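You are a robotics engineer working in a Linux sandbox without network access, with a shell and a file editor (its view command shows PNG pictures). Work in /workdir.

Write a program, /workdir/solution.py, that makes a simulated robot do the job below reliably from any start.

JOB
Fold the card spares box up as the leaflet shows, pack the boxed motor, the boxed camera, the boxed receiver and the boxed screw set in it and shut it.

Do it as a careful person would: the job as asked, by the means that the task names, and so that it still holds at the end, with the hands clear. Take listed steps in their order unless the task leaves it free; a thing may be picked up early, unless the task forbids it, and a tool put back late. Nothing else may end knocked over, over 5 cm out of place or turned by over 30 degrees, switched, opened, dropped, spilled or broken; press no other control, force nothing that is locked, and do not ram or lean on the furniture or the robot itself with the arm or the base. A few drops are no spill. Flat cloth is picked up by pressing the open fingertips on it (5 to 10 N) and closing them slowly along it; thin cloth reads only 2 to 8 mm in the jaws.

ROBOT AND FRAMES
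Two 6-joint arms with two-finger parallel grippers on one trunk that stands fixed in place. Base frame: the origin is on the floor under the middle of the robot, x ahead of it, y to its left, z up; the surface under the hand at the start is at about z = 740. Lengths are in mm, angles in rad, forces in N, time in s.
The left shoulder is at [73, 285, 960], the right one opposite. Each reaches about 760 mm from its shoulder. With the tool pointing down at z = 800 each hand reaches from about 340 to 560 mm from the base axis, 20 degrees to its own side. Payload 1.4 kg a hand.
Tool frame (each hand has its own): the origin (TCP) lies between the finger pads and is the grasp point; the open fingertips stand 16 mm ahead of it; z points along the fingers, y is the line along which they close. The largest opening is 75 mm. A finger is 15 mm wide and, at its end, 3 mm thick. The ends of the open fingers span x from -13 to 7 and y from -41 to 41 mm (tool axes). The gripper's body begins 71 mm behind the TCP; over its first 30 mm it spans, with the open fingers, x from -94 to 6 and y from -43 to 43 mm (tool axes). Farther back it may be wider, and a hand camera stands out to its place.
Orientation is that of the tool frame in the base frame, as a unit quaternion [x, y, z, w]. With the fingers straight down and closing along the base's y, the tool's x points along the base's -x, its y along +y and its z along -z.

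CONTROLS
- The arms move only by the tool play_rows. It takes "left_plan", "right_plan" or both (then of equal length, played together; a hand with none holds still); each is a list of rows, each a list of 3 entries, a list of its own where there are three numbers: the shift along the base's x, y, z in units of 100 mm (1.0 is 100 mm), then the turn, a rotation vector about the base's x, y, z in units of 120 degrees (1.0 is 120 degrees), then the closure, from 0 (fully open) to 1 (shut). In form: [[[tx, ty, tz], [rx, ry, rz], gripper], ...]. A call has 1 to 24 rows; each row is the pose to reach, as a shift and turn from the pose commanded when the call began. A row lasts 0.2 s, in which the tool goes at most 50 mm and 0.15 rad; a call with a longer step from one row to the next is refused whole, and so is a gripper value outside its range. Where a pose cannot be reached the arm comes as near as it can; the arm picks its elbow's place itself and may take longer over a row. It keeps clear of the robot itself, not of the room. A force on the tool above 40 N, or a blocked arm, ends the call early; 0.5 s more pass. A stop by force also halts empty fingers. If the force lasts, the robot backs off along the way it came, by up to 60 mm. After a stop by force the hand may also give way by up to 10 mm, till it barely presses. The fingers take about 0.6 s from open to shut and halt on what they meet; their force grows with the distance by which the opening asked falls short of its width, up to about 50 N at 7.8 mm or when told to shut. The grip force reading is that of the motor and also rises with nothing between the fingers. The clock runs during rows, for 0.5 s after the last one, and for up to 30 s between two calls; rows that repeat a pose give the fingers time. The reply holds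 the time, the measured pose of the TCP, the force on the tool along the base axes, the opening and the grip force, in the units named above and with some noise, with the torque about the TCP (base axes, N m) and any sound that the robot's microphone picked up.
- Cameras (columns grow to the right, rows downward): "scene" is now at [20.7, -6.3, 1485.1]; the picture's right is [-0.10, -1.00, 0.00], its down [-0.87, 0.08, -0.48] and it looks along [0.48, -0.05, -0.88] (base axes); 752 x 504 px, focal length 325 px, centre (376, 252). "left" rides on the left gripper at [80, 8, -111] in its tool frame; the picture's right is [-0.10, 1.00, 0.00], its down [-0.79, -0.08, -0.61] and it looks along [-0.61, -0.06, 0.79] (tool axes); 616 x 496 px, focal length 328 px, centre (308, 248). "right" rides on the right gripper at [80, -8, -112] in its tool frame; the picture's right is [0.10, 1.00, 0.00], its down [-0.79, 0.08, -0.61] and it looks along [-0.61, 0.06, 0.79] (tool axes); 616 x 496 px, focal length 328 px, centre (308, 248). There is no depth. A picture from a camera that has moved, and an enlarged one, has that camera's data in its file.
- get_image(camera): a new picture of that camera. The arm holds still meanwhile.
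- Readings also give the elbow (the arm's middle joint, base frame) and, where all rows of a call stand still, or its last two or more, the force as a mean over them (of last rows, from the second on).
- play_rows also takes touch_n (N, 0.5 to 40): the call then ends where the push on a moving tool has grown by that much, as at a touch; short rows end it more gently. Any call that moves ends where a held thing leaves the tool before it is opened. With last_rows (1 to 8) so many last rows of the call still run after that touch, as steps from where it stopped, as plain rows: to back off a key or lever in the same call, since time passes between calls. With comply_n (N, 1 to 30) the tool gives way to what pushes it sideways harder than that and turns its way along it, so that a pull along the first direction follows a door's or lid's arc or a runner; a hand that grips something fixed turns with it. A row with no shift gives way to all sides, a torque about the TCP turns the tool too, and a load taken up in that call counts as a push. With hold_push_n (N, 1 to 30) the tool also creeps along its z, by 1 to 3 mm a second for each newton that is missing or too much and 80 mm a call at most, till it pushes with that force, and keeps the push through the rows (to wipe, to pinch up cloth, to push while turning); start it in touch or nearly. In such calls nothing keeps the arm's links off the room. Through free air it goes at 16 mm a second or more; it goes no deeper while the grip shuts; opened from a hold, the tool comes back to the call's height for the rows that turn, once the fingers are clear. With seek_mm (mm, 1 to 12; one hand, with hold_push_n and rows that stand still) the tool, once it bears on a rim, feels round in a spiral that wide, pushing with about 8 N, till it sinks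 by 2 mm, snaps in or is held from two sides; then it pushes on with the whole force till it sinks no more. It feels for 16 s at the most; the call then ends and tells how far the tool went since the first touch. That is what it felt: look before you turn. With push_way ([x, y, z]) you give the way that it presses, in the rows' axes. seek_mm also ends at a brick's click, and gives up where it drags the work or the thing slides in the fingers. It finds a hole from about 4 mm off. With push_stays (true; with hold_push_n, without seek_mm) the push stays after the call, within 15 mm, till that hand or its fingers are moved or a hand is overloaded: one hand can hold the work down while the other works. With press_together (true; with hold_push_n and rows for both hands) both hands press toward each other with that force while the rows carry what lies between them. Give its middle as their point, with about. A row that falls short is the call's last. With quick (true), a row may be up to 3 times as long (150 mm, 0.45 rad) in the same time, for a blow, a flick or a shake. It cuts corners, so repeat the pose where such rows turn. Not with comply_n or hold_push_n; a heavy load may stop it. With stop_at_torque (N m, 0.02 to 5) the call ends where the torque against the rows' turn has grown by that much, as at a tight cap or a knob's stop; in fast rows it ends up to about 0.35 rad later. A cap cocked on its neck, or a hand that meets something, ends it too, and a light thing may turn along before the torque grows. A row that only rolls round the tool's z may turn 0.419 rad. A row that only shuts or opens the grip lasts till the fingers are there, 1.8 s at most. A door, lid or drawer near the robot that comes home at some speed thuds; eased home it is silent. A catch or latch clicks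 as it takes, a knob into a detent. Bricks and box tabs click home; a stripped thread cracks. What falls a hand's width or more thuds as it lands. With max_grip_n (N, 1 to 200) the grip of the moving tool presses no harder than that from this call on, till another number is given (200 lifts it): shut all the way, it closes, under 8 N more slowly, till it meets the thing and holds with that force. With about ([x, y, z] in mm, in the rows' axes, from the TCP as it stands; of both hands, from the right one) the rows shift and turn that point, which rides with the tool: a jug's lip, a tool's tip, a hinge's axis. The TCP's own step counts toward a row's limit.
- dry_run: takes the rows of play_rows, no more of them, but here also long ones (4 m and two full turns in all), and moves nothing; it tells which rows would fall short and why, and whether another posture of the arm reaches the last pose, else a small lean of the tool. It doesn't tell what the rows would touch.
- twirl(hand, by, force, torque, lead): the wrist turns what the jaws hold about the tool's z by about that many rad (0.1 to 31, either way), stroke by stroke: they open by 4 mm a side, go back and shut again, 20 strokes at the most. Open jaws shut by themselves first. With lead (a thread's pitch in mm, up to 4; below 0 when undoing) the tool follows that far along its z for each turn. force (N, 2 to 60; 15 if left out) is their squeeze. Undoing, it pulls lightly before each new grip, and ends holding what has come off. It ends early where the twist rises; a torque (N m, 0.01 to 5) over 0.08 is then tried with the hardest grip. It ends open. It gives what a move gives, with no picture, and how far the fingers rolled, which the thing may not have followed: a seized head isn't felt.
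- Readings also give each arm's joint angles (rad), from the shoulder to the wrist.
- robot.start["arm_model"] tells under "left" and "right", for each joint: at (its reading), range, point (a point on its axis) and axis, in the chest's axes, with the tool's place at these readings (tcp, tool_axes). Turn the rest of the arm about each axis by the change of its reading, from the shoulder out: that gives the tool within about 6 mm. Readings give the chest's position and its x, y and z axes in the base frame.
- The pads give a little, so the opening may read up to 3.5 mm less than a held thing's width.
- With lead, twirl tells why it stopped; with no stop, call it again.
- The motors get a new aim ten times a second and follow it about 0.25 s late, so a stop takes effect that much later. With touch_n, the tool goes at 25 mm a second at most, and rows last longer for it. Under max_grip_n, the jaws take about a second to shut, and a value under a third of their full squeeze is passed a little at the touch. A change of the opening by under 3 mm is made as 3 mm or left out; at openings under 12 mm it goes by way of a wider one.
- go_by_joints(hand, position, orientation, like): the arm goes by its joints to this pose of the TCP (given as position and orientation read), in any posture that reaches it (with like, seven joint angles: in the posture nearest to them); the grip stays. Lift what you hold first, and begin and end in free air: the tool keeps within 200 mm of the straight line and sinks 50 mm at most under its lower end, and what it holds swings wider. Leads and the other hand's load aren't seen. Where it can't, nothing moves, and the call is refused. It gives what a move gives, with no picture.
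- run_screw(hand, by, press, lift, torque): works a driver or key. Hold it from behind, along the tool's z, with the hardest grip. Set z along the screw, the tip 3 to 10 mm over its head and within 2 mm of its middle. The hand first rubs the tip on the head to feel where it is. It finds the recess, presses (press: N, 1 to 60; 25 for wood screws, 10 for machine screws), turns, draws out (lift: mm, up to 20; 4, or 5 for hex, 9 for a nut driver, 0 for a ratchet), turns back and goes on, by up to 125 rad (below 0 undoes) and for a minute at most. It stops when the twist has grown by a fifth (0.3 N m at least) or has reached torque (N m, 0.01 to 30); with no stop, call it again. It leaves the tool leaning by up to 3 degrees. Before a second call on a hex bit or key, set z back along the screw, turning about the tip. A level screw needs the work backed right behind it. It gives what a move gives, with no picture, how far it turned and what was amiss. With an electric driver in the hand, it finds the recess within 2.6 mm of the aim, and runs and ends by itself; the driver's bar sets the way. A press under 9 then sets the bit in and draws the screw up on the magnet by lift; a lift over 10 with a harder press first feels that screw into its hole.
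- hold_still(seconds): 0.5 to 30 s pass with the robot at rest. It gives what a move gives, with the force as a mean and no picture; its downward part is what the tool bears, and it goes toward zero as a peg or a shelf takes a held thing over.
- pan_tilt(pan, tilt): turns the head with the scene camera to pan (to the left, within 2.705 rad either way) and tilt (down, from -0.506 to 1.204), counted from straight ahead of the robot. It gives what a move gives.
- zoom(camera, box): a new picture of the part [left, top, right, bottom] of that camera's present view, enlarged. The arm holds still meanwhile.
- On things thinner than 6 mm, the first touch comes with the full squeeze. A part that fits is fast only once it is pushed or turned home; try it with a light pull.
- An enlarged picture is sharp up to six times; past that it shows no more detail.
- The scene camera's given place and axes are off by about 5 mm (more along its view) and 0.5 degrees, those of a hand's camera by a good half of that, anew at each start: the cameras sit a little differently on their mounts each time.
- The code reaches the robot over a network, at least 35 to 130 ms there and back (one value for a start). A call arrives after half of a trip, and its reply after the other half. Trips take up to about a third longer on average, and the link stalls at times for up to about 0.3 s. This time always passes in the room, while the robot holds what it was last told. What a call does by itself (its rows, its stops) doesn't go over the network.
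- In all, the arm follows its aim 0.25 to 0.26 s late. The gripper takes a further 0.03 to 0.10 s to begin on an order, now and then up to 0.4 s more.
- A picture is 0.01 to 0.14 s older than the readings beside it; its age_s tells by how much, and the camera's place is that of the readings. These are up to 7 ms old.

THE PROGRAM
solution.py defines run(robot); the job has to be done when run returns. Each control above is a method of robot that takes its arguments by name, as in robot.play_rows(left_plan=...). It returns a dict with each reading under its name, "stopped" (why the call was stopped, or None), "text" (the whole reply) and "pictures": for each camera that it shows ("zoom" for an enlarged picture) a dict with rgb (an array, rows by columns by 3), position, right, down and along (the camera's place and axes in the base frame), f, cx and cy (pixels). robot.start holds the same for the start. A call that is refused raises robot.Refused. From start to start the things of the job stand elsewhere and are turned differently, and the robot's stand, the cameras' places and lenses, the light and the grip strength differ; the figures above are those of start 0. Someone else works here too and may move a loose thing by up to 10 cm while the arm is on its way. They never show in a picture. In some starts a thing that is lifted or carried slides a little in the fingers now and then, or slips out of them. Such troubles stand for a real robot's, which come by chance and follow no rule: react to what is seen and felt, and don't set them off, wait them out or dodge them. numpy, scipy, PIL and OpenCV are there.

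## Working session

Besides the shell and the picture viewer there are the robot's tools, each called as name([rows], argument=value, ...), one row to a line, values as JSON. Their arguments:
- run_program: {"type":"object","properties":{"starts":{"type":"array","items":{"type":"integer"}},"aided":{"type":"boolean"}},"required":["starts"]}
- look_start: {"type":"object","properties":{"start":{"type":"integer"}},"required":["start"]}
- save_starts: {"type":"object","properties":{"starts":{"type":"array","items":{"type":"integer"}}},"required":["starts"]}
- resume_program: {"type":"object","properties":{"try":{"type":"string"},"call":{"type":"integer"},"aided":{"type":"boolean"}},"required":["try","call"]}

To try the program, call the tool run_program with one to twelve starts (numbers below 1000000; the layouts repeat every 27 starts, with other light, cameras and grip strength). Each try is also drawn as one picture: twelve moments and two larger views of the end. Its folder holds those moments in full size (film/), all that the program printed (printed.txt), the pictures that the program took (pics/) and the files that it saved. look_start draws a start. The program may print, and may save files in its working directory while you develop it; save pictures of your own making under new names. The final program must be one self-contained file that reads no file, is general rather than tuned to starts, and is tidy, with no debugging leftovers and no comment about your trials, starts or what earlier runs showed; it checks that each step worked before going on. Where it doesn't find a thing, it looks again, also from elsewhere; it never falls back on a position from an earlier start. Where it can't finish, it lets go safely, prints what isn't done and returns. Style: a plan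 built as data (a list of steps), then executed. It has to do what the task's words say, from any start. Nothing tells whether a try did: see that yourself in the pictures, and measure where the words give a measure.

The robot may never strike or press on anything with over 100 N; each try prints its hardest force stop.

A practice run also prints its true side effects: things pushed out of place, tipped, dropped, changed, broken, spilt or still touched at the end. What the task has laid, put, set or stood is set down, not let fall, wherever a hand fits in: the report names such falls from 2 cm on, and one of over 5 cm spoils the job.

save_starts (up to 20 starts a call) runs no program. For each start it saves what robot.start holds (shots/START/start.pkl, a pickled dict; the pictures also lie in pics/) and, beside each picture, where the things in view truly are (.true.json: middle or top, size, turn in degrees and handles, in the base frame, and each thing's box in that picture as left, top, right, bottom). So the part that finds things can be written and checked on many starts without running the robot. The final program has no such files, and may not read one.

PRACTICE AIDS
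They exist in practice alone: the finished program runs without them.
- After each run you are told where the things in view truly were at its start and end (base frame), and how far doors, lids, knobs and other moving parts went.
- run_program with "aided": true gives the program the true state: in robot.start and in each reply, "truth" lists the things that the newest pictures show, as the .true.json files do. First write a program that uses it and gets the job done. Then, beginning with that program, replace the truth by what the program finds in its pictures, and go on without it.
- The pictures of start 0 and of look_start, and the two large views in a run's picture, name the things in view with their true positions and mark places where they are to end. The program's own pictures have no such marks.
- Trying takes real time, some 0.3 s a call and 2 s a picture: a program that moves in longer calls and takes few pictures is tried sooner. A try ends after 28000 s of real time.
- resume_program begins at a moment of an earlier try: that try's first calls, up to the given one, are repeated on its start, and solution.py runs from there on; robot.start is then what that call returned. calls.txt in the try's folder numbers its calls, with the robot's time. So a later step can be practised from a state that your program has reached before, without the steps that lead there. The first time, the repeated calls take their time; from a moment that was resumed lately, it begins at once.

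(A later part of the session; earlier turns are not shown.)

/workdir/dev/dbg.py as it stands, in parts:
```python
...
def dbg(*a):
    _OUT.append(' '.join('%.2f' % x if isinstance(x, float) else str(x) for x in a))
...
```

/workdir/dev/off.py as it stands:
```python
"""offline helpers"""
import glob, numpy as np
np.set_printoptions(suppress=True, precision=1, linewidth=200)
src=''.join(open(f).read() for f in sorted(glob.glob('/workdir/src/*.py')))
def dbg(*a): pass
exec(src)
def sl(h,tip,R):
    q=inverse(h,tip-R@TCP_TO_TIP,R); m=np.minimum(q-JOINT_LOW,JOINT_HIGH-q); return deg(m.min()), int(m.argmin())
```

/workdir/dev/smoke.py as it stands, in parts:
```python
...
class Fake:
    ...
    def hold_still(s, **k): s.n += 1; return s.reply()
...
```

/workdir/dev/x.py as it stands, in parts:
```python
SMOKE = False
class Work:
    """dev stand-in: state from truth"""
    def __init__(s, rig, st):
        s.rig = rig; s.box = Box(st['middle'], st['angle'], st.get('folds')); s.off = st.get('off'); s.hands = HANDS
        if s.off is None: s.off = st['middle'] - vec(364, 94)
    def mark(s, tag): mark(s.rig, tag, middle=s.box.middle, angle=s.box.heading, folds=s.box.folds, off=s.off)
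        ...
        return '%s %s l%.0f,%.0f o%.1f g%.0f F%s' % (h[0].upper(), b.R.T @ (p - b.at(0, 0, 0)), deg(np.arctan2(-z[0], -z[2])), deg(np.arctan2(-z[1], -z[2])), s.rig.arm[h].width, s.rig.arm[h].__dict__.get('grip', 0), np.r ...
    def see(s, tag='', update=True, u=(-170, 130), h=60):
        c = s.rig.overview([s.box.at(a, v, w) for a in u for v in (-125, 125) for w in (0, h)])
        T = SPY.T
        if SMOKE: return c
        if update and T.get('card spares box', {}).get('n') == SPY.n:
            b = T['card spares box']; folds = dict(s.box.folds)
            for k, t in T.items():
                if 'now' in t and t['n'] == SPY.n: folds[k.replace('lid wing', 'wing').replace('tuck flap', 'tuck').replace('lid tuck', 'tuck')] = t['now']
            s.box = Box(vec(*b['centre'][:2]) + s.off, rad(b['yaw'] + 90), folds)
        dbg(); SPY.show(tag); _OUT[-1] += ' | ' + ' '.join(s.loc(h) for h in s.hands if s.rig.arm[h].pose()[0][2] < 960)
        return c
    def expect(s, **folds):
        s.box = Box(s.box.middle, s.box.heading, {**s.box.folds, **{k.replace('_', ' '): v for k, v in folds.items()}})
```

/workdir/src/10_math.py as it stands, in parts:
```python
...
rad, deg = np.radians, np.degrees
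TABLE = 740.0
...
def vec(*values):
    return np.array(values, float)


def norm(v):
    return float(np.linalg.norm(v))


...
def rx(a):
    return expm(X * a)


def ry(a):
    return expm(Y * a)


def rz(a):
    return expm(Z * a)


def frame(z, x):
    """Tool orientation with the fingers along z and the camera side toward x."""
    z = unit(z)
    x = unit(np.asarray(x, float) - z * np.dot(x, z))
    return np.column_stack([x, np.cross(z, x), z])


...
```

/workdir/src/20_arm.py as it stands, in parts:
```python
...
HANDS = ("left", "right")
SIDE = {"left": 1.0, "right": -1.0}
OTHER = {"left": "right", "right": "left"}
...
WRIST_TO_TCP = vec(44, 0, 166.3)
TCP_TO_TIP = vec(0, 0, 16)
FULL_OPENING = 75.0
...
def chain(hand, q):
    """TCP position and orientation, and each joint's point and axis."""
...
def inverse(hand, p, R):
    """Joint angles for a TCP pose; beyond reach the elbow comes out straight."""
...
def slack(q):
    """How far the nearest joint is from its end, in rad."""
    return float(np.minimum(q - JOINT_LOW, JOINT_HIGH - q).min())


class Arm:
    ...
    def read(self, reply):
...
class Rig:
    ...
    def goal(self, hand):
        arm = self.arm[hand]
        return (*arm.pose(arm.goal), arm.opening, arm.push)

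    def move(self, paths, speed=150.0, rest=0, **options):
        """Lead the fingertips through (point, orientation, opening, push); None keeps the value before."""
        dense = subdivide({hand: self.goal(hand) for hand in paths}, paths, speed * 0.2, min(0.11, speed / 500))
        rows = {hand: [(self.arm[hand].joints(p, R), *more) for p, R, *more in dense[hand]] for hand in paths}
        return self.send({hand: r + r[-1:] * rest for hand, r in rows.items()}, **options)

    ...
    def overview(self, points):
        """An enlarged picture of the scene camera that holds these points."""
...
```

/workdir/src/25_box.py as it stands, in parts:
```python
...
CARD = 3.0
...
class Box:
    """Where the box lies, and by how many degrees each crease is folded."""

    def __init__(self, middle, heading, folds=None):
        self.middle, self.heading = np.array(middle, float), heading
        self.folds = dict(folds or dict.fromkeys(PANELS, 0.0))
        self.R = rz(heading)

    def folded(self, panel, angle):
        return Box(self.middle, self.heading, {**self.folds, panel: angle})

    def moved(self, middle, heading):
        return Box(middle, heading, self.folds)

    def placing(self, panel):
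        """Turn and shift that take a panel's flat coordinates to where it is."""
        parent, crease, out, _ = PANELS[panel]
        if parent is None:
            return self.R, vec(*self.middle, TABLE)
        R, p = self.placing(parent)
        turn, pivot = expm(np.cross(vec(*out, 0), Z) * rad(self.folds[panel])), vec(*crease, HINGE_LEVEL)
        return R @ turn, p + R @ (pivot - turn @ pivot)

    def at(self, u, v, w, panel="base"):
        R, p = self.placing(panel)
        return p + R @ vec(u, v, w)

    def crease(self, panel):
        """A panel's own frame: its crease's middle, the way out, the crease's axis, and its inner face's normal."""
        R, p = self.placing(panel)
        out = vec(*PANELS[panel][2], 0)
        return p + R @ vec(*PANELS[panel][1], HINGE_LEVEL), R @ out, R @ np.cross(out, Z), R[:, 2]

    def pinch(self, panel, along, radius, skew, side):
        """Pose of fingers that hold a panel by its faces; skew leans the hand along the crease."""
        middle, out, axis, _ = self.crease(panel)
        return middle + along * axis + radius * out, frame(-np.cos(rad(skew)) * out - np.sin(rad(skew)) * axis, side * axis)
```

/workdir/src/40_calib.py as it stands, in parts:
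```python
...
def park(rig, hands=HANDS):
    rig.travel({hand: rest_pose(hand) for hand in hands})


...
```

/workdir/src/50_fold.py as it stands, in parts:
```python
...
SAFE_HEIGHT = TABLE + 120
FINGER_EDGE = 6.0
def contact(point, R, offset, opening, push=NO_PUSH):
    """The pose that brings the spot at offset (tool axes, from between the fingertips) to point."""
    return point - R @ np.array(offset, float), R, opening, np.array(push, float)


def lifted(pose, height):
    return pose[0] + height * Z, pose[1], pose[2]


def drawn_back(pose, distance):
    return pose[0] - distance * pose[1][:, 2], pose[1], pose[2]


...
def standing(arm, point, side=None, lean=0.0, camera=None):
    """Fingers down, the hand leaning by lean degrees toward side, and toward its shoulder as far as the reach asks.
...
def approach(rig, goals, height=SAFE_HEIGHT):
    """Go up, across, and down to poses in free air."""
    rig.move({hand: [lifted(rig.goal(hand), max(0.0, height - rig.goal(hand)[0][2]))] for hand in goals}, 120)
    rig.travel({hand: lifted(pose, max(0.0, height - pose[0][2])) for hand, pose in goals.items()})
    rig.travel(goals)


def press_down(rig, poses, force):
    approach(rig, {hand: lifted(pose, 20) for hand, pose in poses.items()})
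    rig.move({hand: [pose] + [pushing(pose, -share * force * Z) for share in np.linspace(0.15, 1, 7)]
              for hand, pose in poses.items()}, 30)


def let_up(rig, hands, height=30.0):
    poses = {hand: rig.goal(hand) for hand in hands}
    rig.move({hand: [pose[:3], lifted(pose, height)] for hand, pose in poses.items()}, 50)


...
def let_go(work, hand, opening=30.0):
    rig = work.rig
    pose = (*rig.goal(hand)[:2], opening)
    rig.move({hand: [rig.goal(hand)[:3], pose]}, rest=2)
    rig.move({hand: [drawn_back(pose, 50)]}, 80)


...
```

```bash
cd /workdir; cat > /tmp/s1.py <<'E'
exec(open('/workdir/dev/off.py').read())
import sys
def score(h,box,panel,grip,a0,end,Bs):
    m=99
    for t in np.linspace(0,1,5):
        b=box.folded('back wall',np.interp(t,(0,.5,1),Bs)).folded(panel,a0+(end-a0)*t)
        tip,R=b.pinch(panel,*grip)
        wr=tip-R@(WRIST_TO_TCP+TCP_TO_TIP)
        q=inverse(h,tip-R@TCP_TO_TIP,R); s=deg(slack(q))
        if norm(chain(h,q)[0]-(tip-R@TCP_TO_TIP))>1: s=-30
        d=np.hypot(max(wr[0]-147,0),max(wr[2]-893,0))-45
        m=min(m,s,d,(wr[2]-740-60))
        if m<-20: break
    return m
for name,lid,BB,a0,end in (('lid50 45-150',0,((50,50,50),(50,85,85),(50,85,50),(50,30,30)),45,150),('lid50 35-110',0,((50,50,50),(50,85,85),(50,30,30)),35,110),('vert 0-150',42,((48,48,48),(48,80,80),(48,20,20)),0,150),('vert 40-150',42,((48,48,48),(48,80,80),(48,20,20)),40,150)):
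 print(name)
 for mid in [(350,90)]:
  for hd in (-15,15,45,70,95):
    box=Box(mid,rad(hd)).folded('lid',lid); line='%s hd %d'%(mid,hd)
    for panel in ('left wing','right wing'):
        best=[]
        for h in HANDS:
            for sk in (-75,-60,-45,-25,0,25,45,60,75):
                for side in (1,-1):
                    for Bs in BB:
                        best.append((score(h,box,panel,(0,22,sk,side),a0,end,Bs),h[0],sk,side,Bs[1:]))
        best.sort(reverse=True); line+=' | %s %.0f %s %d %d %s'%(panel[0],*best[0])
    print(line)
E
time python3 /tmp/s1.py
```

```text
lid50 45-150
(350, 90) hd -15 | l 25 l 25 -1 (85, 85) | r 5 l 25 1 (30, 30)
(350, 90) hd 15 | l 6 l 45 -1 (85, 85) | r -15 r 45 1 (30, 30)
(350, 90) hd 45 | l 10 r -25 -1 (50, 50) | r 20 r 25 1 (50, 50)
(350, 90) hd 70 | l 10 l 75 -1 (85, 50) | r -9 l -75 1 (85, 85)
(350, 90) hd 95 | l 18 l 75 -1 (30, 30) | r 3 l -75 -1 (85, 85)
lid50 35-110
(350, 90) hd -15 | l 22 l 0 -1 (50, 50) | r 24 r 0 1 (50, 50)
(350, 90) hd 15 | l 37 l 25 -1 (50, 50) | r 37 r 0 1 (50, 50)
(350, 90) hd 45 | l 27 l 25 -1 (50, 50) | r 20 r 25 1 (50, 50)
(350, 90) hd 70 | l 25 l 60 -1 (50, 50) | r -14 l -75 1 (85, 85)
(350, 90) hd 95 | l 21 r 25 -1 (85, 85) | r 10 l -75 -1 (50, 50)
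vert 0-150
(350, 90) hd -15 | l 21 l 75 -1 (80, 80) | r 3 r -75 1 (48, 48)
(350, 90) hd 15 | l 25 l 75 -1 (48, 48) | r 15 r -60 1 (80, 80)
(350, 90) hd 45 | l 7 l 75 -1 (20, 20) | r -30 r 25 1 (80, 80)
(350, 90) hd 70 | l -0 l 75 -1 (20, 20) | r -30 r 25 1 (80, 80)
(350, 90) hd 95 | l 14 l 60 1 (20, 20) | r -8 l -75 -1 (48, 48)
vert 40-150
(350, 90) hd -15 | l 42 l 45 -1 (48, 48) | r 17 l -45 1 (48, 48)
(350, 90) hd 15 | l 25 l 75 -1 (48, 48) | r 21 r -75 1 (80, 80)
(350, 90) hd 45 | l 7 l 75 -1 (20, 20) | r 27 r -25 1 (48, 48)
(350, 90) hd 70 | l 24 r 25 -1 (48, 48) | r -24 l -75 1 (80, 80)
(350, 90) hd 95 | l 35 l 75 1 (20, 20) | r -7 l -75 -1 (48, 48)
real	0m4.068s
user	0m4.122s
sys	0m0.096s
```

```bash
cd /workdir; python3 - <<'E'
s=open('/tmp/s1.py').read()
s=s[:s.index('for name,lid')]+'''
for lid in (30,):
 for mid in [(345,20),(345,150),(390,20),(390,150)]:
  for hd in (-25,-10,5,20,35):
    box=Box(mid,rad(hd)).folded('lid',lid); line='%s hd %d'%(mid,hd)
    for panel,a0,end,sks in (('left wing',30,150,(25,40,50)),('right wing',30,150,(-25,-40,-50)),('tuck',25,115,(-75,-60,-45,-25,0,25,45,60,75))):
      for h in HANDS:
        best=[]
        for sk in sks:
                for side in (1,-1):
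                    for Bs in ((48,48,48),(48,80,80),(48,65,65),(48,25,25),(48,80,48),(48,25,0)):
                        best.append((score(h,box,panel,(25 if 'left' in panel else -25 if 'right' in panel else 0,22,sk,side),a0,end,Bs),h[0],sk,side,Bs[1:]))
        best.sort(reverse=True)
        if best[0][0]>3: line+=' | %s %.0f %s %d %d %s'%(panel[0],*best[0])
    print(line)
'''
open('/tmp/s2.py','w').write(s)
E
time python3 /tmp/s2.py
```

```text
(345, 20) hd -25 | l 28 l 40 -1 (65, 65) | t 27 l -45 1 (25, 25) | t 42 r 25 1 (25, 0)
(345, 20) hd -10 | l 24 l 50 -1 (65, 65) | t 39 l -45 -1 (25, 0) | t 45 r 45 1 (25, 0)
(345, 20) hd 5 | l 5 l 50 -1 (65, 65) | r 11 r -50 1 (65, 65) | t 45 l -45 -1 (25, 0) | t 44 r 45 1 (25, 0)
(345, 20) hd 20 | r 26 r -40 1 (65, 65) | t 43 l -25 -1 (25, 0) | t 34 r 45 1 (25, 0)
(345, 20) hd 35 | r 23 r -25 1 (48, 48) | t 46 l -25 -1 (25, 0)
(345, 150) hd -25 | l 15 l 25 -1 (65, 65) | r 4 l -25 1 (65, 65) | t 26 l 0 1 (25, 0) | t 53 r 45 1 (25, 0)
(345, 150) hd -10 | l 29 l 25 -1 (48, 48) | t 32 l -45 1 (25, 0) | t 45 r 60 1 (25, 0)
(345, 150) hd 5 | l 27 l 50 -1 (65, 65) | t 38 l -25 -1 (25, 0) | t 42 r 60 1 (25, 0)
(345, 150) hd 20 | l 8 l 50 -1 (80, 48) | t 44 l -25 -1 (25, 0) | t 21 r 75 1 (25, 25)
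(345, 150) hd 35 | l 3 l 50 -1 (80, 48) | t 40 l -25 -1 (25, 0)
(390, 20) hd -25 | l 22 l 25 -1 (65, 65) | t 45 r 45 1 (25, 0)
(390, 20) hd -10 | l 24 l 50 -1 (65, 65) | t 35 l -45 -1 (25, 0) | t 49 r 45 1 (25, 0)
(390, 20) hd 5 | l 8 l 50 -1 (65, 65) | r 8 r -50 1 (65, 65) | t 45 l -45 -1 (25, 0) | t 36 r 60 1 (25, 0)
(390, 20) hd 20 | r 20 r -25 1 (65, 65) | t 44 l -45 -1 (25, 0) | t 14 r 75 1 (25, 25)
(390, 20) hd 35 | t 42 l -25 -1 (25, 0)
(390, 150) hd -25 | r 6 l -25 1 (65, 65) | t 20 l 0 -1 (25, 0) | t 44 r 45 1 (25, 0)
(390, 150) hd -10 | l 29 l 25 -1 (48, 48) | t 26 l -25 1 (25, 0) | t 49 r 60 1 (25, 0)
(390, 150) hd 5 | l 31 l 50 -1 (65, 65) | t 36 l -45 -1 (25, 0) | t 32 r 75 1 (25, 25)
(390, 150) hd 20 | l 11 l 50 -1 (65, 65) | t 43 l -45 -1 (25, 0)
(390, 150) hd 35 | t 45 l -25 -1 (25, 0)
real	0m8.261s
user	0m8.345s
sys	0m0.056s
```

```bash
cd /workdir; python3 - <<'E'
s=open('/tmp/s1.py').read()
s=s[:s.index('for name,lid')]+'''
for lid in (35,):
 for mid in [(345,20),(345,150),(345,230),(390,110),(390,200)]:
  for hd in (-25,-10,5):
    box=Box(mid,rad(hd)).folded('lid',lid); line='%s hd %d'%(mid,hd)
    for panel,s in (('left wing',1),('right wing',-1)):
      h=panel.split()[0]
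      line+=' | '+panel[0]+' fold '+' '.join('%.0f'%max(score(h,box,panel,(25*s,22,sk*s,-s),20,110,Bs) for Bs in ((48,48,48),(48,65,65))) for sk in (20,35,50))
      line+=' sq '+' '.join('%.0f'%score(h,box,panel,(25*s,0,sk*s,-s),0,0,(48,55,60)) for sk in (30,47,60,75))
    print(line)
'''
open('/tmp/s2.py','w').write(s)
E
time python3 /tmp/s2.py
```

```text
(345, 20) hd -25 | l fold 20 23 14 sq -30 -30 -30 -30 | r fold 14 25 26 sq 32 47 47 29
(345, 20) hd -10 | l fold 23 38 35 sq 13 12 7 -2 | r fold 26 41 40 sq 32 46 33 17
(345, 20) hd 5 | l fold 27 43 44 sq 28 35 26 15 | r fold 29 41 44 sq 28 24 14 -2
(345, 150) hd -25 | l fold -13 0 4 sq -30 -30 -16 -4 | r fold -30 -15 -4 sq 44 63 48 21
(345, 150) hd -10 | l fold 20 23 21 sq -16 -3 3 5 | r fold 14 15 22 sq 42 53 31 -30
(345, 150) hd 5 | l fold 21 36 36 sq 10 16 16 14 | r fold 28 33 42 sq 33 14 -30 -30
(345, 230) hd -25 | l fold -30 -18 -6 sq -30 -30 -19 -2 | r fold -30 -30 -30 sq 58 64 40 -30
(345, 230) hd -10 | l fold -8 5 10 sq -41 -15 -4 4 | r fold -30 -30 -30 sq 48 37 -30 -30
(345, 230) hd 5 | l fold 15 24 23 sq -10 2 8 11 | r fold 10 25 9 sq 27 -30 -30 -30
(390, 110) hd -25 | l fold -30 -30 -30 sq -30 -30 -30 -30 | r fold -10 1 7 sq 49 58 43 15
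(390, 110) hd -10 | l fold 20 26 18 sq -30 -30 -30 -30 | r fold 25 25 34 sq 37 44 19 -30
(390, 110) hd 5 | l fold 23 37 37 sq 15 15 11 5 | r fold 32 39 30 sq 25 -30 -30 -30
(390, 200) hd -25 | l fold -30 -30 -30 sq -30 -30 -30 -30 | r fold -30 -30 -30 sq 58 57 31 -30
(390, 200) hd -10 | l fold -5 4 5 sq -30 -30 -30 -12 | r fold -30 -30 -30 sq 44 23 -30 -30
(390, 200) hd 5 | l fold 20 29 24 sq -11 -1 2 3 | r fold 14 28 -30 sq -10 -30 -30 -30
real	0m1.025s
user	0m1.103s
sys	0m0.069s
```

```bash
cd /workdir; python3 - <<'E'
s=open('/tmp/s1.py').read()
s=s[:s.index('for name,lid')]+'''
for name,BB,a0 in (('B48 first',((48,10,10),(48,30,10),(48,48,48),(48,70,70),(48,85,85)),45),('pitched',((14,14,14),),35)):
 print(name)
 for mid in [(335,20),(335,85),(335,150),(335,230),(385,150)]:
  for hd in (-35,-20,-5,10):
    box=Box(mid,rad(hd)); line='%s hd %d'%(mid,hd)
    for panel,s in (('left wing',1),('right wing',-1)):
      for h in HANDS:
        best=[(score(h,box,panel,(0,22,sk*s,side),a0,150,Bs),h[0],sk,side*s,Bs[1:]) for sk in (-40,-25,0,25,40) for side in (1,-1) for Bs in BB]
        best.sort(reverse=True)
        if best[0][0]>3: line+=' | %s %.0f %s %d %d %s'%(panel[0],*best[0])
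    print(line)
'''
open('/tmp/s2.py','w').write(s)
E
time python3 /tmp/s2.py
```

```text
B48 first
(335, 20) hd -35 | l 19 l -25 -1 (30, 10) | r 13 l -25 -1 (48, 48)
(335, 20) hd -20 | l 24 l 25 -1 (85, 85) | r 5 l -25 -1 (48, 48)
(335, 20) hd -5 | l 8 l 40 -1 (85, 85)
(335, 20) hd 10
(335, 85) hd -35 | l 20 l 0 -1 (48, 48) | r 22 l 0 -1 (48, 48)
(335, 85) hd -20 | l 22 l 25 -1 (85, 85) | r 7 l -25 -1 (30, 10)
(335, 85) hd -5 | l 15 l 40 -1 (85, 85)
(335, 85) hd 10 | l 5 l 40 -1 (85, 85)
(335, 150) hd -35 | l 23 l 0 -1 (48, 48) | r 19 l 0 -1 (48, 48)
(335, 150) hd -20 | l 20 l -25 -1 (30, 10) | r 24 l 0 -1 (48, 48)
(335, 150) hd -5 | l 23 l 25 -1 (70, 70) | r 5 l -25 -1 (30, 10)
(335, 150) hd 10 | l 16 l 40 -1 (85, 85)
(335, 230) hd -35 | l 8 l 0 -1 (70, 70) | r 30 l 25 -1 (70, 70)
(335, 230) hd -20 | l 23 l 0 -1 (48, 48) | r 19 l 0 -1 (48, 48)
(335, 230) hd -5 | l 20 l 25 -1 (70, 70) | r 26 l 0 -1 (30, 10)
(335, 230) hd 10 | l 26 l 25 -1 (70, 70) | r 5 l -25 -1 (30, 10)
(385, 150) hd -35 | l 11 l -25 -1 (30, 10) | r 24 l -25 -1 (30, 10)
(385, 150) hd -20 | l 21 l -25 -1 (30, 10) | r 23 l 0 -1 (48, 48)
(385, 150) hd -5 | l 24 l 25 -1 (85, 85) | r 7 l -25 -1 (30, 10)
(385, 150) hd 10 | l 16 l 40 -1 (85, 85)
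pitched
(335, 20) hd -35 | l 31 l -40 -1 (14, 14) | r 10 l -40 -1 (14, 14)
(335, 20) hd -20 | l 21 l -40 -1 (14, 14)
(335, 20) hd -5 | l 13 l -40 -1 (14, 14)
(335, 20) hd 10 | r 13 r -40 -1 (14, 14)
(335, 85) hd -35 | l 25 l -40 -1 (14, 14) | r 22 l -40 -1 (14, 14)
(335, 85) hd -20 | l 25 l -40 -1 (14, 14) | r 16 l -40 -1 (14, 14)
(335, 85) hd -5 | l 18 l -25 -1 (14, 14)
(335, 85) hd 10 | l 11 l -40 -1 (14, 14)
(335, 150) hd -35 | l 19 l -40 -1 (14, 14) | r 25 l -40 -1 (14, 14)
(335, 150) hd -20 | l 26 l -40 -1 (14, 14) | r 19 l -40 -1 (14, 14)
(335, 150) hd -5 | l 21 l -40 -1 (14, 14) | r 15 l -40 -1 (14, 14)
(335, 150) hd 10 | l 18 l -25 -1 (14, 14)
(335, 230) hd -35 | l 13 l -40 -1 (14, 14) | r 23 l -40 -1 (14, 14)
(335, 230) hd -20 | l 22 l -25 -1 (14, 14) | r 23 l -40 -1 (14, 14)
(335, 230) hd -5 | l 24 l -40 -1 (14, 14) | r 19 l -25 -1 (14, 14)
(335, 230) hd 10 | l 21 l -40 -1 (14, 14) | r 12 l -40 -1 (14, 14)
(385, 150) hd -35 | l 19 l -40 -1 (14, 14) | r 29 l -40 -1 (14, 14)
(385, 150) hd -20 | l 26 l -40 -1 (14, 14) | r 22 l -40 -1 (14, 14)
(385, 150) hd -5 | l 24 l -40 -1 (14, 14)
(385, 150) hd 10 | l 15 l -40 -1 (14, 14)
real	0m4.613s
user	0m4.621s
sys	0m0.083s
```

```bash
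cd /workdir
python3 - <<'E'
s=open('/tmp/s1.py').read()
s=s[:s.index('for name,lid')]+'''
for mid in [(345,100),(400,100),(380,160),(345,235),(400,235)]:
  for off in (5,12,19):
    hd=deg(np.arctan2(mid[1]-300,mid[0]-60))+off
    box=Box(mid,rad(hd)).folded('lid',8); line='%s hd %d'%(mid,hd)
    for panel,s in (('left wing',1),('right wing',-1)):
        line+=' | '+panel[0]+' '+' '.join('%.0f'%score('left',box,panel,(0,22,sk*s,-s),45,150,(48,48,48)) for sk in (-12,0,12,24))
    best=[(score('left',box,'tuck',(al,22,sk,side),40,115,Bs),al,sk,side,Bs[1:]) for al in (-45,0) for sk in (-75,-60,-45,-30,0) for side in (1,-1) for Bs in ((48,48,48),(48,30,30),(48,30,15),(48,70,70))]
    best.sort(reverse=True); line+=' | t %.0f %d %d %d %s'%best[0]+' ; %.0f %d %d %d %s'%[b for b in best if b[3]!=best[0][3]][0]
    print(line)
'''
open('/tmp/s2.py','w').write(s)
E
time python3 /tmp/s2.py
```

```text
(345, 100) hd -30 | l 15 17 25 19 | r 14 22 23 -30 | t -30 0 0 1 (70, 70) ; -30 0 0 -1 (70, 70)
(345, 100) hd -23 | l 10 15 25 8 | r 11 21 -4 -30 | t -30 0 0 1 (70, 70) ; -30 0 0 -1 (70, 70)
(345, 100) hd -16 | l 5 14 16 -3 | r 10 -3 -30 -30 | t 12 0 -45 1 (48, 48) ; 10 0 -45 -1 (48, 48)
(400, 100) hd -25 | l 16 18 24 -30 | r 15 23 -30 -30 | t -30 0 0 1 (70, 70) ; -30 0 0 -1 (70, 70)
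(400, 100) hd -18 | l 10 15 5 -30 | r 12 -30 -30 -30 | t -30 0 0 1 (70, 70) ; -30 0 0 -1 (70, 70)
(400, 100) hd -11 | l 6 14 -30 -30 | r -2 -30 -30 -30 | t -30 0 0 1 (70, 70) ; -30 0 0 -1 (70, 70)
(380, 160) hd -18 | l 15 17 25 19 | r 14 22 22 -30 | t -30 0 0 1 (70, 70) ; -30 0 0 -1 (70, 70)
(380, 160) hd -11 | l 10 15 25 8 | r 11 21 -10 -30 | t -30 0 0 1 (70, 70) ; -30 0 0 -1 (70, 70)
(380, 160) hd -4 | l 5 14 15 -4 | r 10 -7 -30 -30 | t 11 0 -45 1 (48, 48) ; 10 0 -45 -1 (48, 48)
(345, 235) hd -7 | l 13 17 25 28 | r 12 21 27 16 | t 14 0 0 1 (30, 30) ; 14 -45 0 -1 (30, 30)
(345, 235) hd 0 | l 8 15 25 23 | r 11 21 18 6 | t 17 0 -30 1 (30, 30) ; 17 0 -30 -1 (30, 30)
(345, 235) hd 6 | l 5 14 25 16 | r 11 16 7 -6 | t 23 0 -30 1 (30, 30) ; 21 0 -45 -1 (30, 30)
(400, 235) hd -5 | l 15 17 25 20 | r 14 22 23 -30 | t -30 0 0 1 (70, 70) ; -30 0 0 -1 (70, 70)
(400, 235) hd 1 | l 10 15 25 9 | r 11 21 1 -30 | t -10 0 -30 1 (48, 48) ; -30 0 0 -1 (70, 70)
(400, 235) hd 8 | l 5 14 16 -2 | r 10 1 -30 -30 | t 12 0 -45 1 (48, 48) ; 11 0 -45 -1 (48, 48)
real	0m2.302s
user	0m2.348s
sys	0m0.085s
```

```bash
cd /workdir; python3 - <<'E'
s=open('/tmp/s1.py').read()
s=s[:s.index('for name,lid')]+'''
for mid in [(345,20),(345,90),(345,160),(345,230)]:
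  for off in (25,35,45,55):
    hd=deg(np.arctan2(mid[1]-300,mid[0]-60))+off
    box=Box(mid,rad(hd)).folded('lid',10); line='%s hd %d'%(mid,hd)
    for side in (1,-1):
      line+=' | '+' '.join('%.0f'%score('left',box,'tuck',(-30,22,sk,side),35,115,(48,40,35)) for sk in (-60,-45,-30,-15))
    R=box.R@rx(rad(30))@frame(-Z,-Y); line+=' | R %.0f'%sl('right',box.at(-73,-20,15),R)[0]
    print(line)
'''
open('/tmp/s2.py','w').write(s)
E
time python3 /tmp/s2.py
```

```text
(345, 20) hd -19 | -30 -30 -30 -30 | -30 -30 -30 -30 | R 48
(345, 20) hd -9 | 24 21 12 -30 | 24 8 -30 -30 | R 46
(345, 20) hd 0 | 11 12 11 8 | 24 27 16 -30 | R 47
(345, 20) hd 10 | -1 3 3 -0 | 17 22 29 6 | R 49
(345, 90) hd -11 | 7 10 8 2 | 6 7 0 -30 | R 62
(345, 90) hd -1 | 27 26 22 14 | 28 24 16 3 | R 61
(345, 90) hd 8 | 17 17 14 10 | 19 21 25 13 | R 62
(345, 90) hd 18 | 6 8 6 3 | 11 16 24 19 | R 63
(345, 160) hd -1 | 12 17 16 13 | 11 15 13 9 | R 72
(345, 160) hd 8 | 24 29 24 19 | 25 22 22 15 | R 69
(345, 160) hd 18 | 24 21 17 12 | 16 16 21 20 | R 65
(345, 160) hd 28 | 13 13 10 5 | 7 11 19 24 | R 57
(345, 230) hd 11 | 13 19 19 17 | 12 17 17 14 | R 48
(345, 230) hd 21 | 22 28 23 21 | 23 19 20 19 | R 46
(345, 230) hd 31 | 25 19 17 14 | 13 13 17 23 | R 41
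(345, 230) hd 41 | 14 11 10 7 | 4 8 15 24 | R 33
real	0m0.850s
user	0m0.959s
sys	0m0.076s
```

```bash
cd /workdir; python3 - <<'E'
s=open('src/25_box.py').read()
s=s.replace('''    def __init__(self, middle, heading, folds=None):
        self.middle, self.heading = np.array(middle, float), heading
''','''    def __init__(self, middle, heading, folds=None, pitch=0.0):
        self.middle, self.heading, self.pitch = np.array(middle, float), heading, pitch
''').replace('''{**self.folds, panel: angle})''','''{**self.folds, panel: angle}, self.pitch)''').replace('''    def moved(self, middle, heading):
        return Box(middle, heading, self.folds)
''','''    def moved(self, middle, heading):
        return Box(middle, heading, self.folds, self.pitch)

    def pitched(self, angle):
        """The box tipped forward over the foot of its front wall."""
        return Box(self.middle, self.heading, self.folds, angle)
''').replace('''            return self.R, vec(*self.middle, TABLE)
''','''            R, foot = self.R @ ry(-rad(self.pitch)), vec(-78, 0, 0)
            return R, vec(*self.middle, TABLE) + self.R @ foot - R @ foot
''')
open('src/25_box.py','w').write(s)
s=open('dev/x.py').read()
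s=s.replace('''s.box = Box(vec(*b['centre'][:2]) + s.off, rad(b['yaw'] + 90), folds)''','''hd = rad(b['yaw'] + 90); pitch = deg(np.arcsin(np.clip((b['centre'][2] - 741.3) / 78, -1, 1))); pitch = max(pitch, 0) if b['tilt'] else 0
            s.box = Box(vec(*b['centre'][:2]) + s.off + 78 * (1 - np.cos(rad(pitch))) * vec(np.cos(hd), np.sin(hd)), hd, folds, pitch)''')
s=s.replace("def see(s, tag='', update=True, u=(-170, 130), h=60):","def see(s, tag='', update=True, u=(-100, 250), h=130):")
s+='''    def peek(s, panel):
        m, out, axis, n = s.box.crease(panel)
        s.rig.overview([m + 20 * out + d for d in (20 * X, -20 * X)])
        for k, t in SPY.T.items():
            if not SMOKE and t['n'] == SPY.n and 'now' in t and ('wing' in k or 'tuck' in k or k in ('lid', 'back wall')):
                dbg('   ', k, t['now']); s.box = s.box.folded(k.replace('lid wing', 'wing').replace('tuck flap', 'tuck').replace('lid tuck', 'tuck'), t['now'])
'''
open('dev/x.py','w').write(s)
E
cat > src/55_lid.py <<'E'


def seat_tabs(work):
    rig, box = work.rig, work.box
    R = box.R @ ry(-rad(12)) @ frame(-Z, -X)
    press_down(rig, {"left": contact(box.at(-72, 0, 49), R, (0, 0, 0), FULL_OPENING)}, 22)
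    work.see("pressed", False)
    let_up(rig, ["left"], 50)


def firm_ear(work, hand):
    """Hook a back ear forward and squeeze it against its side, so that it stays clear of the back wall."""
    rig, box, s = work.rig, work.box, SIDE[hand]
    spot = box.at(-35, -50 * s, CARD)
    holder = standing(rig.arm[OTHER[hand]], spot, box.R @ (-s * Y), 25)
    press_down(rig, {OTHER[hand]: contact(spot, holder, (0, 0, 0), 0.0)}, 18)
    lean = np.clip((norm((rig.arm[hand].base - box.at(110, 96 * s, 0))[:2]) - 420) / 5, 5, 30)
    R = box.R @ ry(-rad(lean)) @ frame(-Z, -X)

    def jaws(u, opening):
        return box.at(u + 6 + 31 * np.tan(rad(lean)), 96.5 * s, 14), R, opening

    approach(rig, {hand: jaws(104, 58.0)})
    rig.move({hand: [jaws(42, 58.0)]}, 50, rest=1)
    rig.move({hand: [jaws(42, 0.0)]}, rest=15)
    work.see("ear", False)
    rig.move({hand: [jaws(42, 58.0), jaws(42, 58.0), jaws(85, 58.0)]}, 60)
    let_up(rig, HANDS, 60)
    work.box = box.folded(hand + " back ear", 88)


def handle(box, lean, push=0.0):
    """The right hand's pose on the front wall."""
    R = box.placing("base")[0] @ rx(rad(lean)) @ frame(-Z, -Y)
    return box.at(-73, -20, 17), R, 0.0, -push * Z


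def take_box(work):
    rig, box = work.rig, work.box
    work.lean = np.clip((norm((rig.arm["right"].base - box.at(-73, -20, 0))[:2]) - 330) / 6, 22, 38)
    pose = (*handle(box, work.lean)[:2], 40.0)
    approach(rig, {"right": drawn_back(pose, 50)})
    rig.move({"right": [pose]}, 50)
    rig.move({"right": [(*pose[:2], 0.0)]}, rest=4)


def carry_box(work, middle, heading, pitch=0.0):
    box = work.box
    path = [box.moved(box.middle + t * (middle - box.middle), box.heading + t * (heading - box.heading))
            for t in np.linspace(0, 1, 5)]
    work.box = path[-1].pitched(pitch)
    work.rig.move({"right": [lifted(handle(b.pitched(2), work.lean), 3) for b in path] + [handle(work.box, work.lean, 4)]}, 50, rest=2)


def take_flap(work, panel, grip, slope, width=38.0):
    """Pinch a flap with the left hand; the closing jaws bend it up to slope."""
    rig, box = work.rig, work.box
    along, radius, skew, side = grip
    start, depth = box.folds[panel], width - radius
    _, out, _, normal = box.folded(panel, slope).crease(panel)
    R = box.folded(panel, slope).pinch(panel, *grip)[1]

    def jaws(angle, opening=None, back=0.0):
        edge = box.folded(panel, angle).pinch(panel, along, width + back, skew, side)[0]
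        opening = depth * np.tan(rad(slope - angle)) + CARD if opening is None else opening
        return edge - depth * out + (opening - CARD) / 2 * normal, R, opening

    approach(rig, {"left": jaws(start, 46.0, 32)}, max(SAFE_HEIGHT, jaws(start)[0][2] + 60))
    rig.move({"left": [jaws(start, 46.0, 2)]}, 40, rest=1)
    work.see("under " + panel, False)
    rig.move({"left": [jaws(start)] + [jaws(a) for a in np.linspace(start, slope, 5)] + [(*jaws(slope)[:2], 0.0)]}, 30, rest=4)
    work.box = box.folded(panel, slope)


def bend(work, panel, grip, *stages):
    """Lead the pinched flap through stages of (its own angle, the back wall's, the lid's); the right hand holds the box."""
    box = work.box
    knots = np.array([(box.folds[panel], box.folds["back wall"], box.folds["lid"]), *stages], float)
    steps = np.concatenate([np.linspace(a, b, 2 + int(np.abs(b - a).max() / 8)) for a, b in zip(knots, knots[1:])])
    boxes = [box.folded(panel, a).folded("back wall", b).folded("lid", c).pitched(max(0.0, box.pitch - i * 2))
             for i, (a, b, c) in enumerate(steps)]
    work.rig.move({"left": [(*b.pinch(panel, *grip), 0.0) for b in boxes],
                   "right": [handle(b, work.lean, 5) for b in boxes]}, 70, rest=2)
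    work.box = boxes[-1]


def wing_heading(middle):
    return np.arctan2(middle[1] - 300, middle[0] - 60) + rad(7)


def raise_lid(work):
    grip = (0, 20, 0, -1)
    take_flap(work, "left wing", grip, 50)
    work.see("taken", False)
    bend(work, "left wing", grip, (70, 14, 0), (85, 50, 0), (85, 88, 6))
    work.see("upright", False)
    work.rig.robot.hold_still(seconds=5)
    bend(work, "left wing", grip, (90, 48, 2))
    crease_wing(work, "left wing", grip)


def crease_wing(work, panel, grip):
    back, lid = work.box.folds["back wall"], work.box.folds["lid"]
    for angles in ((150,), (100, 150)):
        bend(work, panel, grip, *[(a, back, lid) for a in angles])
        work.rig.robot.hold_still(seconds=10)
    work.see("far", False)
    work.peek(panel)
    work.box = work.box.folded(panel, 150).folded("back wall", back).folded("lid", lid)
    bend(work, panel, grip, (88, back, lid))
    let_go(work, "left", 36.0)
E
cat > dev/e4.py <<'E'
def experiment(rig, st):
    ONLY[:] = ['wall', 'back ear', 'lid', 'wing', 'tuck']
    w = Work(rig, st); w.expect(right_back_ear=79)
    seat_tabs(w); park(rig, ['left']); w.see('seated')
    firm_ear(w, 'left'); firm_ear(w, 'right'); park(rig); w.see('firm'); w.mark('firm')
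    take_box(w); m = vec(375, 140); carry_box(w, m, wing_heading(m), 12); w.see('pitched'); w.mark('pitched')
    raise_lid(w); park(rig, ['left']); w.see('left wing'); w.peek('left wing'); w.mark('lwing')
E
dev/go dev/e4.py 037 rolled
```

```text
limit left j3 -11 call 295 approach<take_flap<raise_lid [513. 229. 910.]
limit left j2 -10 call 295 approach<take_flap<raise_lid [515. 215. 889.]
limit left j2 -10 call 297 take_flap<raise_lid<experiment [521. 186. 805.]
limit left j2 -10 call 302 bend<raise_lid<experiment [521. 166. 819.]
limit left j3 -25 call 302 bend<raise_lid<experiment [457. 197. 853.]
hands 21 call 307 bend<crease_wing<raise_lid 
hands aim 23 call 307 bend<crease_wing<raise_lid 
smoke ok 320 calls 499 rowsresume 037_start1 253
```

```bash
cd /workdir; python3 - <<'E'
s=open('src/55_lid.py').read()
a=s.index('def raise_lid'); b=s.index('def crease_wing')
s=s[:a]+'''def raise_lid(work):
    """With the box tipped, put a finger under the left wing; level the box and push back wall and lid upright."""
    rig, box = work.rig, work.box

    def pin(there, force, gap=0.0):
        slope = rad(there.pitch + there.folds["back wall"] + there.folds["lid"])
        R = box.R @ ry(-rad(np.interp(deg(slope), (20, 70), (12, 0)))) @ rx(-rad(48)) @ frame(-Z, -Y)
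        normal = there.crease("lid")[3]
        spot = (FINGER_EDGE, 6.5 * min(1, 2 * slope) * np.sign(R[:, 1] @ -box.R[:, 0]), -30)
        return contact(there.at(212, 129.8, -gap, "left wing"), R, spot, 0.0, force * normal)

    def state(pitch, back, lid):
        return box.pitched(pitch).folded("back wall", back).folded("lid", lid)

    under = pin(box, 0, 14)
    approach(rig, {"left": (under[0] + 45 * box.R[:, 1], *under[1:3])}, under[0][2] + 60)
    rig.move({"left": [under]}, 40)
    work.see("under", False)
    stages = [(state(box.pitch, 0, 0), 0.3), (state(10, 14, 2), 2.5), (state(0, 32, 3), 2.2)]
    rig.move({"left": [pin(*stage) for stage in stages], "right": [handle(b, work.lean, 5) for b, _ in stages]}, 30)
    work.see("32", False)
    rig.move({"left": [pin(state(0, back, 3), 2.0) for back in (45, 60, 75, 90)] + [pin(state(0, 90, 22), 3.0)]}, 60, rest=2)
    work.see("upright", False)
    work.peek("lid")
    rig.robot.hold_still(seconds=5)
    rig.move({"left": [pin(state(0, back, 10), force) for back, force in ((80, 1), (65, 0.5), (48, 0), (35, 0))]}, 60)
    pose = rig.goal("left")
    rig.move({"left": [(pose[0] + 45 * box.R[:, 1], *pose[1:3])]}, 80)
    work.box = state(0, 46, 8)


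def fold_wing(work, panel):
    s = SIDE[panel.split()[0]]
    grip = (0, 20, 4 * s, -s)
    take_flap(work, panel, grip, 48)
    work.see("taken", False)
    crease_wing(work, panel, grip)


'''+s[b:]
open('src/55_lid.py','w').write(s)
E
cat > dev/e4.py <<'E'
def experiment(rig, st):
    ONLY[:] = ['wall', 'back ear', 'lid', 'wing', 'tuck']
    w = Work(rig, st); w.expect(right_back_ear=79)
    seat_tabs(w); park(rig, ['left']); w.see('seated')
    firm_ear(w, 'left'); firm_ear(w, 'right'); park(rig); w.see('firm'); w.mark('firm')
    take_box(w); m = vec(375, 140); carry_box(w, m, wing_heading(m), 18); w.see('pitched'); w.mark('pitched')
    raise_lid(w); park(rig, ['left']); w.see('raised'); w.peek('lid'); w.mark('raised')
    fold_wing(w, 'left wing'); park(rig, ['left']); w.see('left wing'); w.peek('left wing'); w.mark('lwing')
E
dev/go dev/e4.py 037 rolled
```

```text
limit left j3 -16 call 295 approach<raise_lid<experiment [506. 243. 908.]
limit left j2 -10 call 296 approach<raise_lid<experiment [523. 194. 826.]
limit left j2 -10 call 297 raise_lid<experiment [524. 191. 808.]
limit left j3 -24 call 301 raise_lid<experiment [494. 207. 868.]
limit left j3 -3 call 307 park<experiment [494. 214. 833.]
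hands 25 call 325 bend<crease_wing<fold_wing 
hands aim 24 call 320 bend<crease_wing<fold_wing 
smoke ok 331 calls 552 rowsresume 037_start1 253
```

```bash
cd /workdir; python3 - <<'E'
s=open('src/55_lid.py').read()
s=s.replace('''def wing_heading(middle):
    return np.arctan2(middle[1] - 300, middle[0] - 60) + rad(7)''','''def bearing(middle, turn):
    """The heading that is turned by so many degrees from the left arm's line of reach."""
    return np.arctan2(middle[1] - 300, middle[0] - 60) + rad(turn)''')
s=s.replace("R = box.R @ ry(-rad(np.interp(deg(slope), (20, 70), (12, 0)))) @ rx(-rad(48)) @ frame(-Z, -Y)","R = box.R @ rz(rad(14)) @ rx(-rad(48)) @ frame(-Z, -Y)")
open('src/55_lid.py','w').write(s)
E
cat > dev/e4.py <<'E'
def experiment(rig, st):
    ONLY[:] = ['wall', 'back ear', 'lid', 'wing', 'tuck']
    w = Work(rig, st); w.expect(right_back_ear=79)
    seat_tabs(w); park(rig, ['left']); w.see('seated')
    firm_ear(w, 'left'); firm_ear(w, 'right'); park(rig); w.see('firm'); w.mark('firm')
    take_box(w); m = vec(370, 135); carry_box(w, m, bearing(m, 32), 18); w.see('pitched'); w.mark('pitched')
    raise_lid(w); park(rig, ['left']); carry_box(w, m, bearing(m, 7)); w.see('raised'); w.peek('lid'); w.mark('raised')
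    fold_wing(w, 'left wing'); park(rig, ['left']); w.see('left wing'); w.peek('left wing'); w.mark('lwing')
E
dev/go dev/e4.py 037 rolled
```

```text
hands 25 call 326 bend<crease_wing<fold_wing 
smoke ok 332 calls 548 rowsresume 037_start1 253
```

resume_program(try="037_start1", call=253, aided=true)

```text
start 1: the program ran to its end; ended at 714 s after 79 calls; force stops 1, the hardest at 54 N; side effects: spares box front is still touched; spares box inner is still touched; picture: runs/038_start1/film.png
truly, at the start (base frame, mm): card spares box middle [364.0, 94.0, 741.0], turned -83.0 degrees; boxed motor middle [292.0, -143.0, 759.0], turned -96.0 degrees; card spares box inside top [366.0, 94.0, 743.0], turned -83.0 degrees; boxed camera middle [289.0, -233.0, 758.0], turned -88.0 degrees; boxed receiver middle [384.0, -148.0, 754.0], turned -96.0 degrees; boxed screw set middle [381.0, -238.0, 755.0], turned -88.0 degrees; card spares box right front ear middle [277.0, -36.0, 741.0], turned to -0.0 degrees (shut 90.0, open 0.0); card spares box front wall middle [266.0, 82.0, 741.0], turned to -0.0 degrees (shut 90.0, open 0.0); card spares box wall top middle [240.0, 79.0, 741.0], turned to -0.0 degrees (shut 90.0, open 0.0); card spares box inner wall middle [215.0, 76.0, 741.0], turned to 0.0 degrees (shut 90.0, open 0.0); card spares box right side middle [378.0, -24.0, 741.0], turned to 0.0 degrees (shut 90.0, open 0.0); card spares box left front ear middle [249.0, 200.0, 741.0], turned to -0.0 degrees (shut 90.0, open 0.0); order tray middle [337.0, -191.0, 745.0], turned -92.0 degrees; card spares box left side middle [350.0, 212.0, 741.0], turned to 0.0 degrees (shut 90.0, open 0.0); card spares box right back ear middle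 [476.0, -12.0, 741.0], turned to 0.0 degrees (shut 90.0, open 0.0); card spares box back wall middle [463.0, 106.0, 741.0], turned to -0.0 degrees (shut 90.0, open 0.0)
truly, at the end (base frame, mm): card spares box middle [367.0, 113.0, 742.0], turned -113.0 degrees; boxed motor middle [292.0, -143.0, 759.0], turned -96.0 degrees; card spares box inside top [369.0, 112.0, 743.0], turned -113.0 degrees; boxed screw set middle [381.0, -238.0, 755.0], turned -88.0 degrees; card spares box inner wall middle [303.0, 141.0, 766.0], turned to 100.5 degrees (shut 90.0, open 0.0); card spares box front wall middle [297.0, 143.0, 764.0], turned to 89.6 degrees (shut 90.0, open 0.0); card spares box wall top middle [300.0, 142.0, 787.0], turned to 80.0 degrees (shut 90.0, open 0.0); card spares box right front ear middle [273.0, 79.0, 765.0], turned to 89.6 degrees (shut 90.0, open 0.0); card spares box left front ear middle [327.0, 205.0, 765.0], turned to 89.6 degrees (shut 90.0, open 0.0); card spares box right side middle [329.0, 24.0, 764.0], turned to 88.8 degrees (shut 90.0, open 0.0); card spares box left side middle [406.0, 202.0, 764.0], turned to 88.9 degrees (shut 90.0, open 0.0); card spares box right back ear middle [402.0, 19.0, 764.0], turned to 99.2 degrees (shut 90.0, open 0.0); card spares box back wall middle [453.0, 76.0, 757.0], turned to 43.8 degrees (shut 90.0, open 0.0); card spares box left back ear middle [460.0, 151.0, 764.0], turned to 98.3 degrees (shut 90.0, open 0.0); card spares box lid middle [513.0, 50.0, 824.0], turned to 2.1 degrees (shut 90.0, open 0.0); card spares box right lid wing middle [472.0, -51.0, 827.0], turned to 1.3 degrees (shut 90.0, open 0.0)
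truly, parts that move: card spares box right front ear turns from 90 (shut) to 0 (open) degrees: -0 at the start, -0 to 104.4 on the way, 89.6 at the end; card spares box front wall turns from 90 (shut) to 0 (open) degrees: -0 at the start, -0 to 92.1 on the way, 89.6 at the end; card spares box wall top turns from 90 (shut) to 0 (open) degrees: -0 at the start, -0 to 83.4 on the way, 80 at the end; card spares box inner wall turns from 90 (shut) to 0 (open) degrees: 0 at the start, -0.7 to 104.8 on the way, 100.5 at the end; card spares box right side turns from 90 (shut) to 0 (open) degrees: 0 at the start, 0 to 88.8 on the way, 88.8 at the end; card spares box left front ear turns from 90 (shut) to 0 (open) degrees: -0 at the start, -0 to 105.6 on the way, 89.6 at the end; card spares box left side turns from 90 (shut) to 0 (open) degrees: 0 at the start, 0 to 88.9 on the way, 88.9 at the end; card spares box right back ear turns from 90 (shut) to 0 (open) degrees: 0 at the start, 0 to 172 on the way, 99.2 at the end
```

```bash
cd /workdir; dev/o; python3 dev/m.py last 4 400 zoom
```

```text
== 038_start1
  # 257 heard: click, click
258 pressed | box 393,114,741 -104 0  B=1.7 F=89.6 in=98.5 lbe=62.9 rbe=79.0 top=80.5 | L [-73.2   1.2  49.2] l-12,-0 o74.5 g0 F[-2  2 27]
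261 seated | box 393,114,741 -104 0  F=89.4 in=98.5 lbe=62.9 top=80.5 | 
271 ear | box 392,114,741 -104 0  B=0.8 F=89.4 in=98.5 lbe=172.0 rbe=79.0 top=80.4 | L [51.3 95.3  6.1] l-11,0 o6.0 g59 F[5 0 0] R [-37.8 -52.7   1.8] l1,-25 o0.0 g42 F[ 0 -1 22]
283 ear | box 392,113,741 -104 0  B=0.8 F=89.4 in=98.6 lbe=98.4 rbe=172.0 top=80.4 | L [-40.7  47.9   4.2] l1,26 o0.0 g33 F[-2  1 22] R [ 64.8 -94.5   7.4] l-21,-1 o4.2 g58 F[3 4 0]
287 firm | box 392,113,741 -104 0  F=89.4 in=98.6 lbe=98.4 top=80.4 | 
MARK firm call 287
294 pitched | box 365,113,763 -87 17  B=1.7 F=89.6 in=100.2 lbe=98.3 lid=-1.0 rbe=99.2 top=80.3 | R [-77.8 -17.7  -1.2] l-17,-30 o8.7 g60 F[ 0 -1  7]
MARK pitched call 294
299 under | box 365,113,764 -87 17  F=89.6 in=100.2 lid=-1.0 rbe=99.2 top=80.3 | L [211.1 114.2  14.1] l-14,47 o0.0 g33 F[ 5  2 -2] R [-77.7 -17.7  -1.1] l-18,-30 o8.7 g59 F[-1  1  4]
301 32 | box 369,114,743 -88 1  F=90.5 in=100.0 lbe=98.3 llw=4.4 lid=9.7 top=80.6 | L [203.1 115.7  25. ] l-15,47 o0.0 g33 F[ 5  3 -3] R [-70.2 -17.   -1.8] l-0,-29 o8.7 g59 F[-4 -4  7]
303 upright | box 368,114,742 -88 0  F=89.8 in=100.1 lbe=98.9 llw=10.2 lid=17.1 rbe=99.2 top=80.5 | L [ 61.4 117.8  80.4] l-16,46 o0.0 g33 F[5 2 0] R [-71.1 -17.2  -1.8] l0,-29 o8.7 g59 F[-3 -3  7]
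    lid 17.10
    left lid wing 10.20
310 raised | box 366,115,742 -112 0  B=43.7 F=90.1 in=100.3 lbe=98.4 rbe=99.2 top=80.3 | R [-73.3 -20.3  19.7] l1,-29 o8.7 g59 F[ 0 -4  7]
    back wall 43.70
    lid 5.20
MARK raised call 311
316 under left wing | box 366,115,741 -112 0  F=90.3 in=100.3 lbe=98.4 llw=1.5 lid=5.1 top=80.3 | L [161.9 103.1  87.9] l-43,51 o46.1 g0 F[ 4  2 -1] R [-73.4 -20.   19.5] l1,-29 o8.7 g59 F[-2 -3  9]
318 taken | box 367,115,741 -112 0  F=90.4 in=100.3 lbe=98.3 llw=45.9 lid=3.7 top=80.3 | L [153.4 101.6  98. ] l-44,52 o2.0 g59 F[ 4  3 -2] R [-73.2 -19.8  19.5] l1,-29 o8.7 g59 F[-2 -4 10]
325 far | box 368,113,743 -113 1  F=90.5 in=100.3 lbe=98.3 llw=150.5 top=80.2 | L [159.3  77.1 100.3] l-41,-66 o2.0 g59 F[-5  5 -2] R [-73.2 -19.4  19.7] l-1,-29 o8.7 g59 F[ 0 -2 10]
    back wall 45.90
    lid 0.50
    left lid wing 150.50
331 left wing | box 367,113,742 -113 0  B=43.8 F=89.6 in=100.5 lbe=98.3 rbe=99.2 top=80.0 | R [-74.5 -19.   19.7] l-0,-29 o8.7 g59 F[-1 -1 10]
    back wall 43.80
    lid 2.10
MARK lwing call 332
/workdir/runs/038_start1 19 (1600, 1340)
```

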